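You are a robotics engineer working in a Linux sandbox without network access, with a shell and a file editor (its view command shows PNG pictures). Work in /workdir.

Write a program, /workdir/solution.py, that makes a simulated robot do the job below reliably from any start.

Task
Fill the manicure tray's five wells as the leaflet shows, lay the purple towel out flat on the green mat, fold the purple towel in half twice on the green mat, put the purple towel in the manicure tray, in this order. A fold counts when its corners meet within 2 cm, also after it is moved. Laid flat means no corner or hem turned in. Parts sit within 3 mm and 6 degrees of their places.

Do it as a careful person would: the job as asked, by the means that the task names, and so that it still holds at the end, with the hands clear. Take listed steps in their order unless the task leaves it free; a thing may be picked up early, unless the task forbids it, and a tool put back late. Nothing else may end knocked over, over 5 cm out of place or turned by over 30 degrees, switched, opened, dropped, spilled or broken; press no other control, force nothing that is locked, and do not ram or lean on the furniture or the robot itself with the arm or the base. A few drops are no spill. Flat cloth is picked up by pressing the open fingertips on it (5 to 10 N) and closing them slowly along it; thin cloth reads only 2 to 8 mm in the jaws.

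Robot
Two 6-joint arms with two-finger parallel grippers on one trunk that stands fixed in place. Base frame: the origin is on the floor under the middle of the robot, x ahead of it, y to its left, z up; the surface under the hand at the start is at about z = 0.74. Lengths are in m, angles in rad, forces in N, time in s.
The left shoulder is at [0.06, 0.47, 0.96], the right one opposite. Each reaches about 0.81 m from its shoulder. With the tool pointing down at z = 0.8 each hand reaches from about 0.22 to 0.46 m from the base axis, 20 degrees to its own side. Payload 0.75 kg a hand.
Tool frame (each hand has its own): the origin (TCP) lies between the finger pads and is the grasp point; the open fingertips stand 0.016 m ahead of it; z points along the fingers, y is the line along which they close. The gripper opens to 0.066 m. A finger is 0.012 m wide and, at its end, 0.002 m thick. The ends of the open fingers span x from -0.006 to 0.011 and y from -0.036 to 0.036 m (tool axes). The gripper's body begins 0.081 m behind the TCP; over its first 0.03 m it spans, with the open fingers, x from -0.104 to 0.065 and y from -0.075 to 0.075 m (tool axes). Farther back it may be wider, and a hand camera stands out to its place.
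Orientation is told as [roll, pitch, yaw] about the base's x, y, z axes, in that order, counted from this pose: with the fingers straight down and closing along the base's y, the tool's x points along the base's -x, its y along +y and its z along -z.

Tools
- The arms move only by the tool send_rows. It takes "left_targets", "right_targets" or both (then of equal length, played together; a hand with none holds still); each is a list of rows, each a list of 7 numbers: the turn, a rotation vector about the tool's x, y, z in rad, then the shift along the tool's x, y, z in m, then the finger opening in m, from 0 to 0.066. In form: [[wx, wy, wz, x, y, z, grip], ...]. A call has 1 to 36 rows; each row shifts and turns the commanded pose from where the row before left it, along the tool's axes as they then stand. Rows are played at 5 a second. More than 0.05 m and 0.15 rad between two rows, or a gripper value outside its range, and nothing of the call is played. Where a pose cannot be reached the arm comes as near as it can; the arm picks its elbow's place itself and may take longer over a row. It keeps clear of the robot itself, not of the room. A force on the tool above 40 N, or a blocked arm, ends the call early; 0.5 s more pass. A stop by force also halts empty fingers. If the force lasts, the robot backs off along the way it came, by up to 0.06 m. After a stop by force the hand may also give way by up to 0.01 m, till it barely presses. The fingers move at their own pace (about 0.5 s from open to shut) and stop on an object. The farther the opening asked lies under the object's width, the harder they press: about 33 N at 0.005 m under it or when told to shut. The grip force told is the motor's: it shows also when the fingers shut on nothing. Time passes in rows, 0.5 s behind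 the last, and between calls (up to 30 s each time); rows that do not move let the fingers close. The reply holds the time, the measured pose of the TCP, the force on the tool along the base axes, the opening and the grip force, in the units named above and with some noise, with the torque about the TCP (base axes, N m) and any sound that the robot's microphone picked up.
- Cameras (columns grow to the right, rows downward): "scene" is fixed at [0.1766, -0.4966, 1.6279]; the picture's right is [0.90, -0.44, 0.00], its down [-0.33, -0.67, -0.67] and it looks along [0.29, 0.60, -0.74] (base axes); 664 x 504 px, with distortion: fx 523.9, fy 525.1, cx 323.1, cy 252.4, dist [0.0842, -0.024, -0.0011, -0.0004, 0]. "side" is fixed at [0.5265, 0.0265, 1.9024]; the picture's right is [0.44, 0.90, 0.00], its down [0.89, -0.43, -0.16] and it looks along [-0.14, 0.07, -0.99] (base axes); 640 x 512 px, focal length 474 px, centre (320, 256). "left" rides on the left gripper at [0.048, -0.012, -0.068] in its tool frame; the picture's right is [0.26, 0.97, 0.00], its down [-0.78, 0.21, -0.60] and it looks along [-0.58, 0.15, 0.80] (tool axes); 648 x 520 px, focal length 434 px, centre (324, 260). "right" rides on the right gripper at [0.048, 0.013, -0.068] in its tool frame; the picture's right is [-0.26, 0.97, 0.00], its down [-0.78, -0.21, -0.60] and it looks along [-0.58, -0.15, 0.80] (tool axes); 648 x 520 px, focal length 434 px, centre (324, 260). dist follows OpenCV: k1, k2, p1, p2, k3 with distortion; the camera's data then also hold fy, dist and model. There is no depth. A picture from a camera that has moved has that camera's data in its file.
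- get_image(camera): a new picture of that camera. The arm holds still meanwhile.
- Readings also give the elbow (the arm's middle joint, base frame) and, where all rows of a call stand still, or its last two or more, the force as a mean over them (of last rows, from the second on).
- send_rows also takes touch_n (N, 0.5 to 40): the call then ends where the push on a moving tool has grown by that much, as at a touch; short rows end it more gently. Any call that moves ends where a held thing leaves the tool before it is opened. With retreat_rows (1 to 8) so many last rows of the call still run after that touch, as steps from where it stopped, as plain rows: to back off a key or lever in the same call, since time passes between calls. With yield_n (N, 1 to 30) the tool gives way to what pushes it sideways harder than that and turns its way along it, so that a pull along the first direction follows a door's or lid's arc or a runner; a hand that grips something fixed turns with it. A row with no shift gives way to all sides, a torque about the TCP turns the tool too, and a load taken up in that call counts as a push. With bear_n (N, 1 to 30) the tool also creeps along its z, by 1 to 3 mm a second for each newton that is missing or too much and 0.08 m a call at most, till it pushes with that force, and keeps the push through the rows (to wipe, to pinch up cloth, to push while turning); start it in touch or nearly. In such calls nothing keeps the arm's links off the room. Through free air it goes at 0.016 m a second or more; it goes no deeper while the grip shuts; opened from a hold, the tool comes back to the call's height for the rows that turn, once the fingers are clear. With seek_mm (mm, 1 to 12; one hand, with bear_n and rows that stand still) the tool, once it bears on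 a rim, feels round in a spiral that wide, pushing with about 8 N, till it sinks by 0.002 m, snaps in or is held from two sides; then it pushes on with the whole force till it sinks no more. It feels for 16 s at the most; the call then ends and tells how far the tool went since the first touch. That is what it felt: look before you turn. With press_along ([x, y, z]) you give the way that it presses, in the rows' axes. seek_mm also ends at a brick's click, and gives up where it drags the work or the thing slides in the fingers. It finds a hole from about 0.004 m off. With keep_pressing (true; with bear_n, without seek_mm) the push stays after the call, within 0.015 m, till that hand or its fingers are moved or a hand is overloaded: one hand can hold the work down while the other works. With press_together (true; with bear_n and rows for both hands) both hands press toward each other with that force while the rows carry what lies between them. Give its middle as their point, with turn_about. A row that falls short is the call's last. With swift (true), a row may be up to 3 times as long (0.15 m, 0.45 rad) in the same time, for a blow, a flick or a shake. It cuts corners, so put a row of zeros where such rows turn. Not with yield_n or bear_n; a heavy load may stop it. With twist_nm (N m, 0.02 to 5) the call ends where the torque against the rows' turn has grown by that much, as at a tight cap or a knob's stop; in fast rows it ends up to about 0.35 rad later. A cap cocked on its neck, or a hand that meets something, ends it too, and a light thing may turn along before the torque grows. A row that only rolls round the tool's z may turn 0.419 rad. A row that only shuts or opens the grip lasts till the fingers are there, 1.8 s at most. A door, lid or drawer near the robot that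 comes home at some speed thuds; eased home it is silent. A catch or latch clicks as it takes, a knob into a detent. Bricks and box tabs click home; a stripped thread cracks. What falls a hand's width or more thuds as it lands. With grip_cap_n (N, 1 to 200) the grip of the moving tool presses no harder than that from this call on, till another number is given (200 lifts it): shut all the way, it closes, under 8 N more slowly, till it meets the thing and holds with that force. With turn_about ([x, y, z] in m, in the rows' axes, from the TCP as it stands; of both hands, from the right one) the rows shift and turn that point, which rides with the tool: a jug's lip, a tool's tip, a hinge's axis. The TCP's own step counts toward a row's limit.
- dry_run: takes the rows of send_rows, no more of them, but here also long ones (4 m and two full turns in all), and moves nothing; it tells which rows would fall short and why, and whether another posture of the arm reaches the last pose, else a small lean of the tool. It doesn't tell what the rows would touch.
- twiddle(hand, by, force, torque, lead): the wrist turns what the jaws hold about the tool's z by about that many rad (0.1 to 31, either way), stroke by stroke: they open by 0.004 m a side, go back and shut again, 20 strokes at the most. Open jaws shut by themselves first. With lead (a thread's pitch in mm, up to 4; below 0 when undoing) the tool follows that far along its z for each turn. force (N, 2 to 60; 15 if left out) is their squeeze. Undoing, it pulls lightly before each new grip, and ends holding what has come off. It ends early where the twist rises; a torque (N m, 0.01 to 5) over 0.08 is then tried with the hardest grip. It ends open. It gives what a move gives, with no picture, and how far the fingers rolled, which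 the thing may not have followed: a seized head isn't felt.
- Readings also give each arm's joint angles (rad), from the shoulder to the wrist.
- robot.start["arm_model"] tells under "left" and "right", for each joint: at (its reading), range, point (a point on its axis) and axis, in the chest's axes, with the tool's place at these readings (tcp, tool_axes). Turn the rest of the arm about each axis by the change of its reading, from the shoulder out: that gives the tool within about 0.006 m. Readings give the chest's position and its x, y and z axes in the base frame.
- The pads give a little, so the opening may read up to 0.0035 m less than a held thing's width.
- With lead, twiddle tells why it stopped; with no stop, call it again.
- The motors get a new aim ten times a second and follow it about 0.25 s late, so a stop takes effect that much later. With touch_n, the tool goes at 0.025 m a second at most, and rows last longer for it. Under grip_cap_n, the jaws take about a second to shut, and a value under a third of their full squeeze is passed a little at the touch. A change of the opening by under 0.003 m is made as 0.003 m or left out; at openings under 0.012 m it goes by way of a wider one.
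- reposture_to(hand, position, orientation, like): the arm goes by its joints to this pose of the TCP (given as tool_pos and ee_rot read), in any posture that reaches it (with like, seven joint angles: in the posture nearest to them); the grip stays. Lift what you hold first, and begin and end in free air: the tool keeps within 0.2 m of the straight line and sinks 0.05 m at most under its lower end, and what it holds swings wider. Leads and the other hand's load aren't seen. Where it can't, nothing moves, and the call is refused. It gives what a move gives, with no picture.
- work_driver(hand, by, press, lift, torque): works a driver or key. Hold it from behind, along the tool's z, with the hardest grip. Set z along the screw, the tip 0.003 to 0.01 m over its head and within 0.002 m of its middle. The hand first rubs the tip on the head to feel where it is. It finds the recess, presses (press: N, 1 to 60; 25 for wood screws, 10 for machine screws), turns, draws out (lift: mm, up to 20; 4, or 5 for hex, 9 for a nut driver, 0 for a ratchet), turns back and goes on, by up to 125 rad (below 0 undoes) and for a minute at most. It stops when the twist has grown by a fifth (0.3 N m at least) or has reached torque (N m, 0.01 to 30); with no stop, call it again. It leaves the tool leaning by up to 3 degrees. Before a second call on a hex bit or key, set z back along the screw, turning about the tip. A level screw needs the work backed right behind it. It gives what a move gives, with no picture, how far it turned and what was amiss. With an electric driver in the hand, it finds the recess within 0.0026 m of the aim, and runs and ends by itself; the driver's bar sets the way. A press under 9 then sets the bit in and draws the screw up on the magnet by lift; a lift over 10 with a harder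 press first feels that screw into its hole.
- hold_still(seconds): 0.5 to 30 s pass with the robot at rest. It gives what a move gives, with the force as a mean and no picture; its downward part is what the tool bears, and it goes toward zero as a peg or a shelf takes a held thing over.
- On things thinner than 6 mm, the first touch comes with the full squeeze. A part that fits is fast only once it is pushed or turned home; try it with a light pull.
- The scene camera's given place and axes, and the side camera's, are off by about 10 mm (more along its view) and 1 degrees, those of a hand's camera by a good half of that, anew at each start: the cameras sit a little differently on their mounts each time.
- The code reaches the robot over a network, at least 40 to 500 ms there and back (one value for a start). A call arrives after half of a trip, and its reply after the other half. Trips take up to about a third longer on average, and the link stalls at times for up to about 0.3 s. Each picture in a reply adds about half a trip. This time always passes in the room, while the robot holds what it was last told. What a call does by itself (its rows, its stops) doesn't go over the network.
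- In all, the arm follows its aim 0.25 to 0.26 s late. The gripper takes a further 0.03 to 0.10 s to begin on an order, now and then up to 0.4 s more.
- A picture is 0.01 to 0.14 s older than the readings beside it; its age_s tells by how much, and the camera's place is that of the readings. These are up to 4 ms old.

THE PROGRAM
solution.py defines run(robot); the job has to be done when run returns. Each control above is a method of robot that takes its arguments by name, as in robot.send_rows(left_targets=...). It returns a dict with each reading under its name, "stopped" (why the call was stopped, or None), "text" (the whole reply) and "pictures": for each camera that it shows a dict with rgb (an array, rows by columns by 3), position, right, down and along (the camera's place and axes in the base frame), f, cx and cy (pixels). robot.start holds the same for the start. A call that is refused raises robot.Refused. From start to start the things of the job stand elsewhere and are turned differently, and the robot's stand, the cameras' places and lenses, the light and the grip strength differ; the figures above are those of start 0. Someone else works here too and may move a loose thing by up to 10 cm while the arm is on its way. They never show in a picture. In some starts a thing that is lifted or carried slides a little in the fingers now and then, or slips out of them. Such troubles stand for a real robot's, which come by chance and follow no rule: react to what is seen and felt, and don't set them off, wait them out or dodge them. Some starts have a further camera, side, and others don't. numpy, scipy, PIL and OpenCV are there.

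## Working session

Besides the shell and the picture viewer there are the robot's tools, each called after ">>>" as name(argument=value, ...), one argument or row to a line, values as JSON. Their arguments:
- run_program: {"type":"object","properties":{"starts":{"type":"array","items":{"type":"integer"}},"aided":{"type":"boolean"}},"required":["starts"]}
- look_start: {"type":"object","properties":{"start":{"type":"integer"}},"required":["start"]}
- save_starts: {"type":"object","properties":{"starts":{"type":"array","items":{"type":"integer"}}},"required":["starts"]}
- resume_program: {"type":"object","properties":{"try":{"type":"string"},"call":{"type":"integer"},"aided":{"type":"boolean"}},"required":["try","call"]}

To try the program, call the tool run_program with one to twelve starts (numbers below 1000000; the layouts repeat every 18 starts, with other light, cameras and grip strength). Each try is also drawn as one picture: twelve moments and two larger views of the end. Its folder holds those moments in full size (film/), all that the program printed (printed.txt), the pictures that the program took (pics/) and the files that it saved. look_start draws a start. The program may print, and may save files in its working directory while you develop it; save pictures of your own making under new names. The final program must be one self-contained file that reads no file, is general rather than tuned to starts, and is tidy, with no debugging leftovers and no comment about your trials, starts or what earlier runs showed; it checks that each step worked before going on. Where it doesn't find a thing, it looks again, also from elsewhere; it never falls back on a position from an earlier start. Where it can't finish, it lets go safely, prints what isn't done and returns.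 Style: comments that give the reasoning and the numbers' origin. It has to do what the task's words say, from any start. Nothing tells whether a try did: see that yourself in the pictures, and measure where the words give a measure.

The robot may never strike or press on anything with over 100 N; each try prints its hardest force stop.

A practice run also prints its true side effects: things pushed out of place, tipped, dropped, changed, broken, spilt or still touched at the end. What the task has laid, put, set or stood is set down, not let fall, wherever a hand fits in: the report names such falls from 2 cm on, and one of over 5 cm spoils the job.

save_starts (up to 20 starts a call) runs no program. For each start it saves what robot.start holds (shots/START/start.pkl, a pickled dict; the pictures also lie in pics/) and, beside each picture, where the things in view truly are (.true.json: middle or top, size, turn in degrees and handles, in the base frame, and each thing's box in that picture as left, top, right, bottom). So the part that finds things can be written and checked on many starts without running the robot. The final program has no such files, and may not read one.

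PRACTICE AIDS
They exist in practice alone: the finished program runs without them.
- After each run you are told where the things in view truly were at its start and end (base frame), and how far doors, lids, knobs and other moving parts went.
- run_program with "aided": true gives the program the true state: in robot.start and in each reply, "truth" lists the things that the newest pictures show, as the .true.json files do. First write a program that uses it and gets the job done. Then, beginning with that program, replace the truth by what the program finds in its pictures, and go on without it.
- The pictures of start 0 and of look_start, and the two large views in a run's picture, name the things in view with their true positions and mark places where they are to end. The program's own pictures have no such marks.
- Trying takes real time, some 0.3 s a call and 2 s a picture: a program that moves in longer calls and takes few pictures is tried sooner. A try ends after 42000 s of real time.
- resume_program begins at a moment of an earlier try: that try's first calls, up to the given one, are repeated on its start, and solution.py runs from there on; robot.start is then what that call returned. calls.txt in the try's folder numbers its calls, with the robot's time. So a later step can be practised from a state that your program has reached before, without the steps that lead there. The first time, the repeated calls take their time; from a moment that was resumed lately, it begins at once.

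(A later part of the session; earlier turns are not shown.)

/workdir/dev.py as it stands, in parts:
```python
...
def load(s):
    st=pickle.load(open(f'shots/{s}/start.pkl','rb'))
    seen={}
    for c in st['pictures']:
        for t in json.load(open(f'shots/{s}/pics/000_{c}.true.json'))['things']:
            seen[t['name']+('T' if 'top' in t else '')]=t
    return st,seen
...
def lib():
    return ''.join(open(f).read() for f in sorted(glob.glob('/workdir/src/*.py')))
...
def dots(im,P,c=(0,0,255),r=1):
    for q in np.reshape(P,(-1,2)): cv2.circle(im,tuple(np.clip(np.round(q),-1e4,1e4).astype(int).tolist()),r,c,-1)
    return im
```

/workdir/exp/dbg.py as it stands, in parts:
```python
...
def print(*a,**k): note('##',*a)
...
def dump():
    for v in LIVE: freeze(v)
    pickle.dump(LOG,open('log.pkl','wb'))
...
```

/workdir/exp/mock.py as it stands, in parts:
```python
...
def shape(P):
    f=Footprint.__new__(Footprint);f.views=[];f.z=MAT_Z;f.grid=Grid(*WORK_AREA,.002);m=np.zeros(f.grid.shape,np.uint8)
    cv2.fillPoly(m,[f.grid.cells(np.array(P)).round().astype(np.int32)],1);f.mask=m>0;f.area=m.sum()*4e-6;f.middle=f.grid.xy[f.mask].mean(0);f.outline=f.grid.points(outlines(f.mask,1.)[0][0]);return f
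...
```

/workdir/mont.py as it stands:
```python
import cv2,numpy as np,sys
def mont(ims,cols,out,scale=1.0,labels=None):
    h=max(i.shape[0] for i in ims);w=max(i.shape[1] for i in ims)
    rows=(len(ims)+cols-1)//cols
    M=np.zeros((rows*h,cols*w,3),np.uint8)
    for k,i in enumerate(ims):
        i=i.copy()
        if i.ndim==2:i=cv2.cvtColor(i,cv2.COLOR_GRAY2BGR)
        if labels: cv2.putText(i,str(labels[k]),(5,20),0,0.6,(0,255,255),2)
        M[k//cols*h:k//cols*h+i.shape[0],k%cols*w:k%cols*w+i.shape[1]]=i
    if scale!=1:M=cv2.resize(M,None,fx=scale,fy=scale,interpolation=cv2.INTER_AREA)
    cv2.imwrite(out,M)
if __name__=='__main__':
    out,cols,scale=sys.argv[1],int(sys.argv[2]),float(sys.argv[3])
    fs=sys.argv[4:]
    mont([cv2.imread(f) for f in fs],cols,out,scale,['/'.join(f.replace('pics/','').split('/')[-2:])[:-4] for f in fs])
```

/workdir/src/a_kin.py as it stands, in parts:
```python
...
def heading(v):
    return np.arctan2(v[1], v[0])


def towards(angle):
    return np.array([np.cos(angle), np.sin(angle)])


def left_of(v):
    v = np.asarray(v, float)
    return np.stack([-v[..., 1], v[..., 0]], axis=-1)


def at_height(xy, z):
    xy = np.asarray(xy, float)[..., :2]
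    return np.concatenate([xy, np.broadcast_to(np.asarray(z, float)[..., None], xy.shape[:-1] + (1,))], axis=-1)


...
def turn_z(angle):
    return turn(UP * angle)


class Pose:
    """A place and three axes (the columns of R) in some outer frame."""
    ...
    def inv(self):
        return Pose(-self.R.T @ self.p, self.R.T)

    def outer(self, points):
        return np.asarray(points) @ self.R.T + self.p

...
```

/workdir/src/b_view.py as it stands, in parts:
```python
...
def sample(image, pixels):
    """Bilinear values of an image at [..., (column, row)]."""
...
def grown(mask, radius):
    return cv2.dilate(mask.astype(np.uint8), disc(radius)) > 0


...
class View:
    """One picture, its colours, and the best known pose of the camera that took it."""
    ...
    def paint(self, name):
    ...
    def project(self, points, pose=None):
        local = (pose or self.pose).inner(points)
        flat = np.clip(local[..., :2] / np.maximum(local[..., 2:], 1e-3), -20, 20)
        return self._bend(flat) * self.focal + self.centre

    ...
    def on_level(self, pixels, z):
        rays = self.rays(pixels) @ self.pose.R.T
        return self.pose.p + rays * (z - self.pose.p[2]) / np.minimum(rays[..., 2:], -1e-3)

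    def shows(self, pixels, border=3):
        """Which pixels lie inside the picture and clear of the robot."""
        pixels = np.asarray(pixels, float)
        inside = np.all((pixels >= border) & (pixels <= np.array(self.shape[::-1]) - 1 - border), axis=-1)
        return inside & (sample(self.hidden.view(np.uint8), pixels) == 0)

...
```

View /workdir/v/m.png

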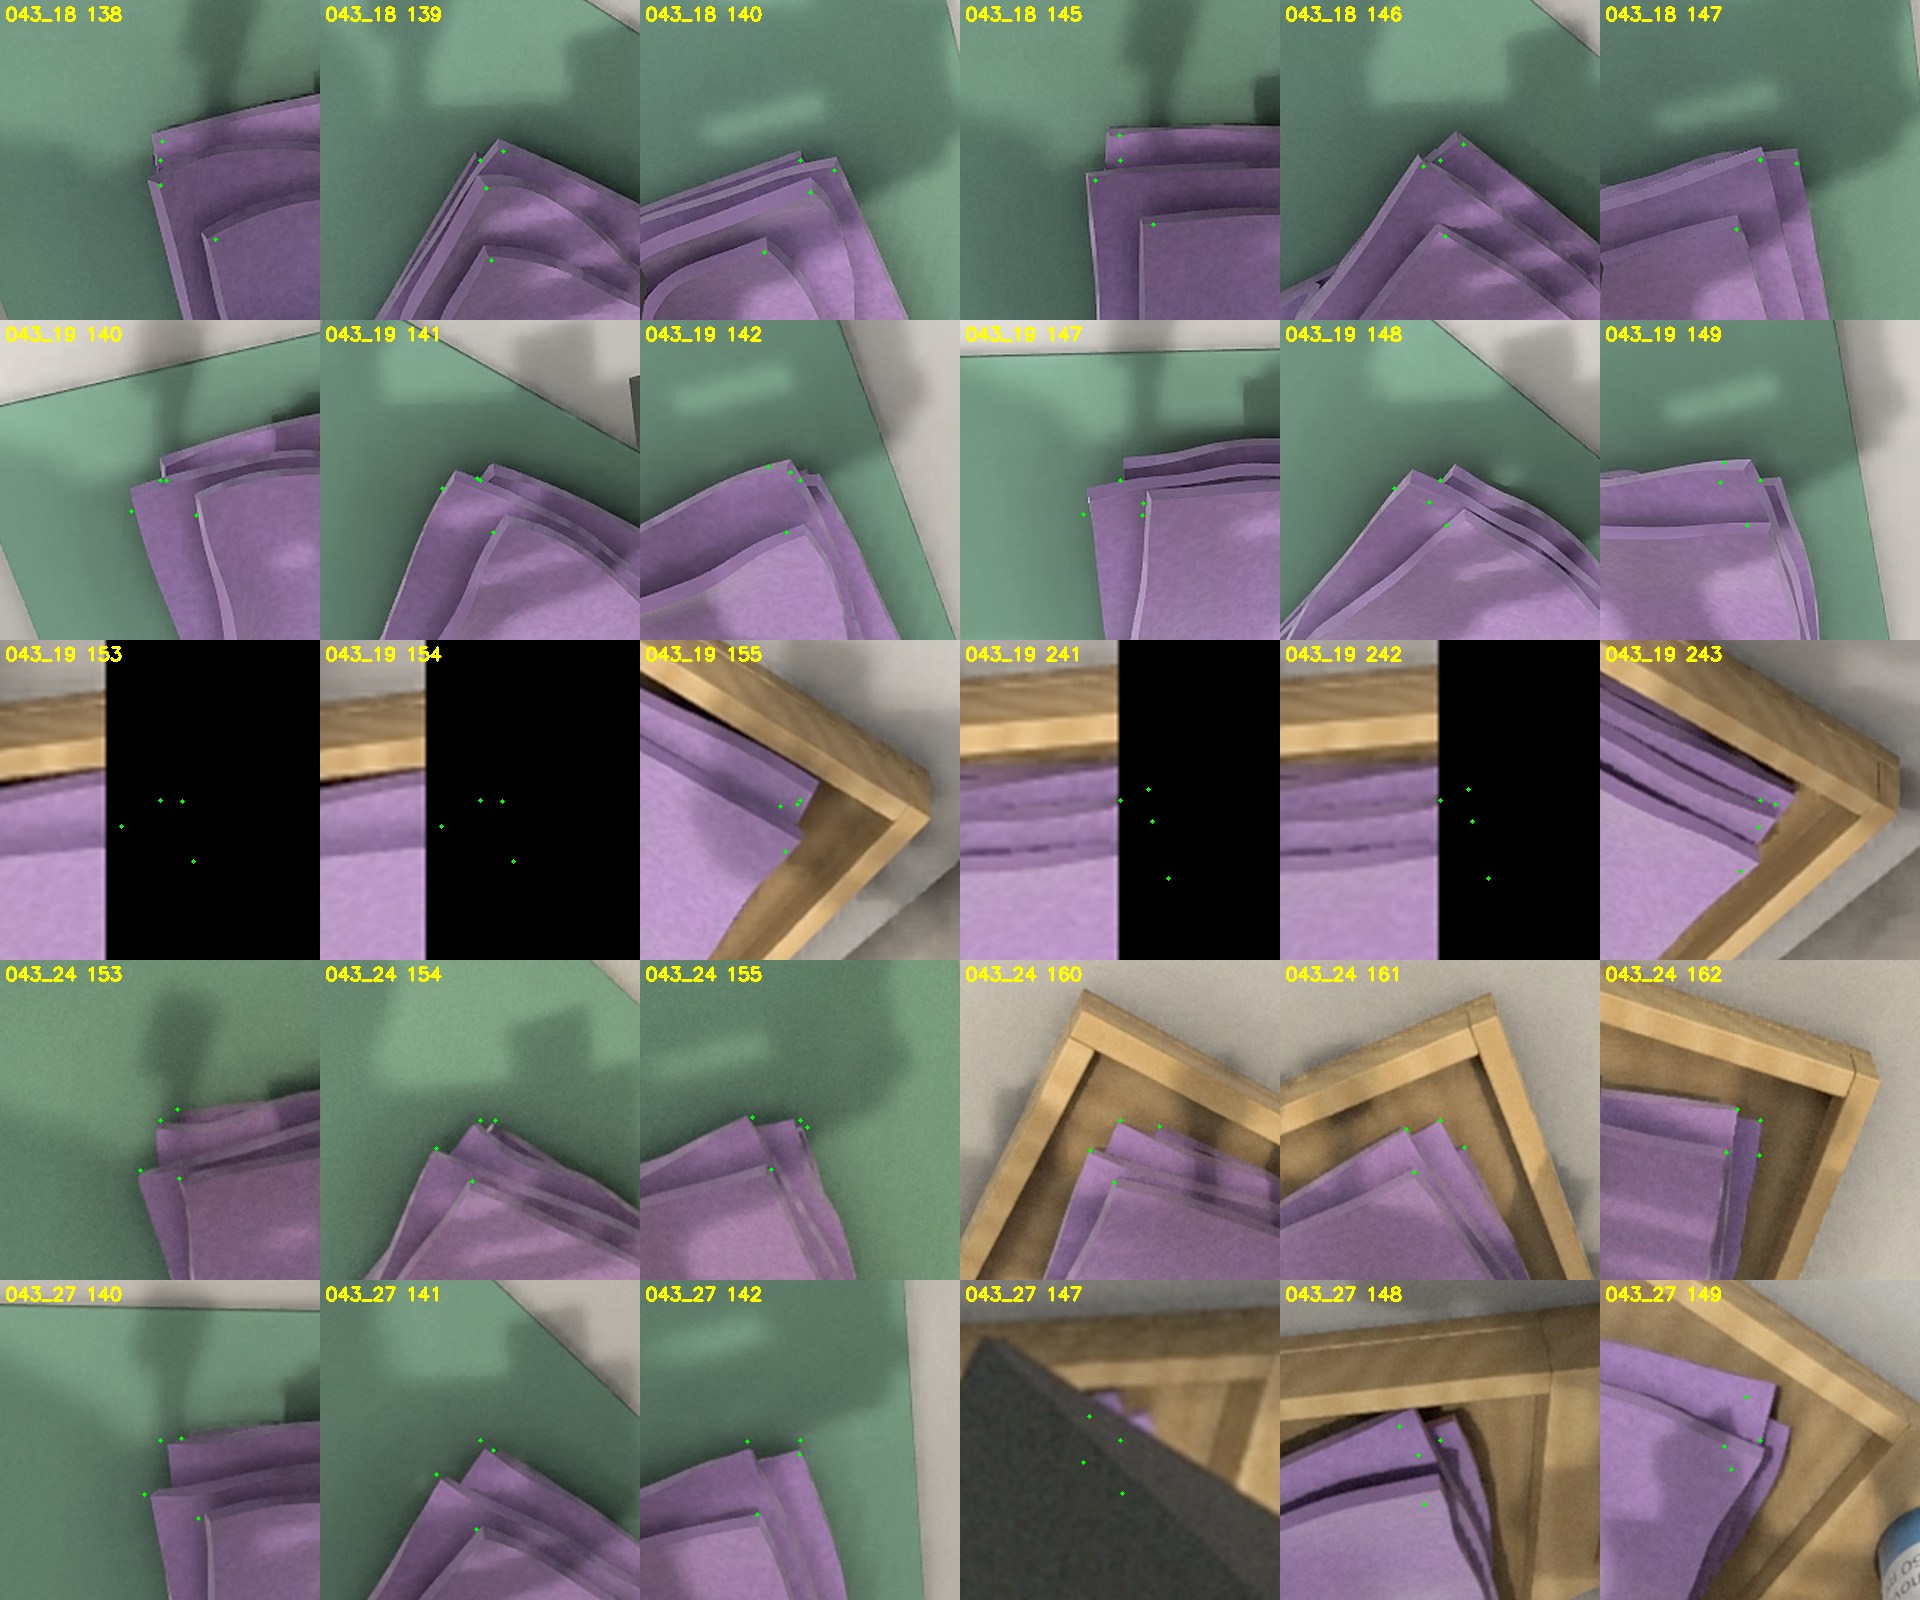

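```bash
cd /workdir && cat > exp/wedge.py <<'E'
from dev import *
G={};exec(lib(),G);globals().update({k:v for k,v in G.items() if k[:2]!='__'})
import sys
np.set_printoptions(precision=1,suppress=True,linewidth=200)
if not os.path.exists('insp.pkl') or os.environ.get('NEW'):
    D=[]
    for run in sorted(os.listdir('runs')):
        if run<'043' or not os.path.exists(f'runs/{run}/log.pkl'): continue
        L=pickle.load(open(f'runs/{run}/log.pkl','rb'));gr={}
        for i,e in enumerate(L):
            if 'insp' in e and e['truth']: e['i']=i;gr.setdefault(tuple(e['insp'][0][0]),[]).append(e)
        D+=[(run,g) for g in gr.values()]
    pickle.dump(D,open('insp.pkl','wb'))
D=pickle.load(open('insp.pkl','rb'))
def mk(e):
    p=dict(e['pic']);p['rgb']=cv2.imdecode(p['rgb'],1)
    v=View(e['cam'],p,e['gains']);v.pose=Pose(*e['pose']);v.hidden=np.unpackbits(e['hidden'])[:v.shape[0]*v.shape[1]].reshape(v.shape)>0;v.e=e;v.bgr=p['rgb'][:,:,::-1]
    return v
def truth(e):
    x=e['x'][e['slot']['mat']];W=Pose([x[0],x[1],.74],turn_z(x[2]))@Pose(at_height(e['truth']['green matT']['top'],.74),np.eye(3)).inv()
    return W.outer(np.array(e['truth']['purple towel']['own_corners']))
E
cat > exp/w1.py <<'E'
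def wedge_map(view, patch, z):
    pixels = view.project(at_height(patch, z))
    image = np.log(sample(view.rgb, pixels) + 0.02).astype(np.float32)
    cloth = grown(sample(view.paint('purple').view(np.uint8), pixels)>.5,3)
    size=image.shape[1::-1]
    ends=[]
    for quarter in (0, 90):
        best=np.zeros(image.shape[:2],np.float32)
        for angle in quarter+np.arange(-24,25,6):
            M=cv2.getRotationMatrix2D((size[0]/2,size[1]/2),float(angle),1)
            im=cv2.warpAffine(image,M,size,borderMode=cv2.BORDER_REPLICATE)
            im=cv2.blur(im,(9,1))
            g=ndimage.gaussian_filter1d(im,1,axis=0,order=1)-ndimage.gaussian_filter1d(im,3,axis=0,order=1)
            g=ndimage.maximum_filter1d(np.abs(g).max(axis=2),3,axis=0)
            s=np.clip((g-LO)/(HI-LO),0,1)
            k=np.zeros(65);k[32+4:32+30]=1/26;k[32-16:32-6]=-1/10*BACK
            r=ndimage.correlate1d(s,k,axis=1).astype(np.float32)
            best=np.maximum(best,cv2.warpAffine(r,M,size,flags=cv2.WARP_INVERSE_MAP|cv2.INTER_LINEAR))
        ends.append(best)
    return np.minimum(*ends)*cloth,image,view.shows(pixels)
LO,HI,BACK=.006,.018,1
ims=[];lab=[]
for n in map(int,os.environ['N'].split()):
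    run,g=D[n];(c,w),z=g[0]['insp'];C=truth(g[-1]);a=towards(heading(w)-.9);s=np.arange(-.04,.06,.0005)
    patch=c+s[:,None,None]*a+s[None,:,None]*left_of(a)
    for e in g:
        v=mk(e);m,im,_=wedge_map(v,patch,z)
        im=(np.clip(np.exp(im)[...,::-1],0,1)**.7*255).astype(np.uint8).copy();mm=cv2.applyColorMap((m*255).astype(np.uint8),cv2.COLORMAP_JET)
        q=v.on_level(v.project(C),z)[:,:2]-c;q=np.c_[q@left_of(a),q@a]/.0005+80
        ims+=[cv2.resize(dots(x,q,(0,255,0),1),None,fx=1.5,fy=1.5) for x in(im,mm)];lab+=[f'{n} {run[:3]}_{run[9:]} {e["i"]}','']
mont(ims,6,'v/m.png',1,lab)
E
cat exp/wedge.py - <<'E' | python3 -
for n,(run,g) in enumerate(D): print(n,run[:3],run[9:],g[0]['i'],g[0]['cam'][0],round(g[0]['insp'][1]*1000-740),end=' | ')
E
cat exp/wedge.py exp/w1.py | N="2 3 4 8 18 19" python3 -
```

```text
0 043 18 128 r 15 | 1 043 18 129 l 15 | 2 043 18 138 r 21 | 3 043 18 145 r 21 | 4 043 18 150 l 23 | 5 043 19 128 r 15 | 6 043 19 129 l 15 | 7 043 19 140 r 21 | 8 043 19 147 r 21 | 9 043 19 153 l 23 | 10 043 19 216 r 15 | 11 043 19 217 l 15 | 12 043 19 228 r 21 | 13 043 19 235 r 21 | 14 043 19 241 l 23 | 15 043 24 134 r 15 | 16 043 24 135 l 15 | 17 043 24 146 r 21 | 18 043 24 153 r 21 | 19 043 24 160 l 23 | 20 043 27 125 r 15 | 21 043 27 126 l 15 | 22 043 27 135 r 21 | 23 043 27 140 r 21 | 24 043 27 147 l 23 | 25 043 27 173 r 15 | 26 043 27 174 l 15 | 27 043 27 183 r 21 | 28 043 27 190 r 21 | 29 043 27 196 l 23 | 30 043 31 158 r 15 | 31 043 31 159 l 15 | 32 043 31 170 r 21 | 33 043 31 175 r 21 | 34 043 31 181 l 23 | 35 043 31 216 r 15 | 36 043 31 217 l 15 | 37 043 31 228 r 21 | 38 043 31 233 r 21 | 39 043 31 239 l 23 | 40 043 33 131 r 15 | 41 043 33 132 l 15 | 42 043 33 143 r 21 | 43 043 33 150 r 21 | 44 043 33 156 l 23 | 45 043 33 191 r 15 | 46 043 33 192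 l 15 | 47 043 33 203 r 21 | 48 043 33 210 r 21 | 49 044 27 11 r 21 | 50 045 31 8 r 21 | 51 046 27 11 r 21 | 52 047 31 8 r 21 | 53 048 27 11 r 21 | 
```

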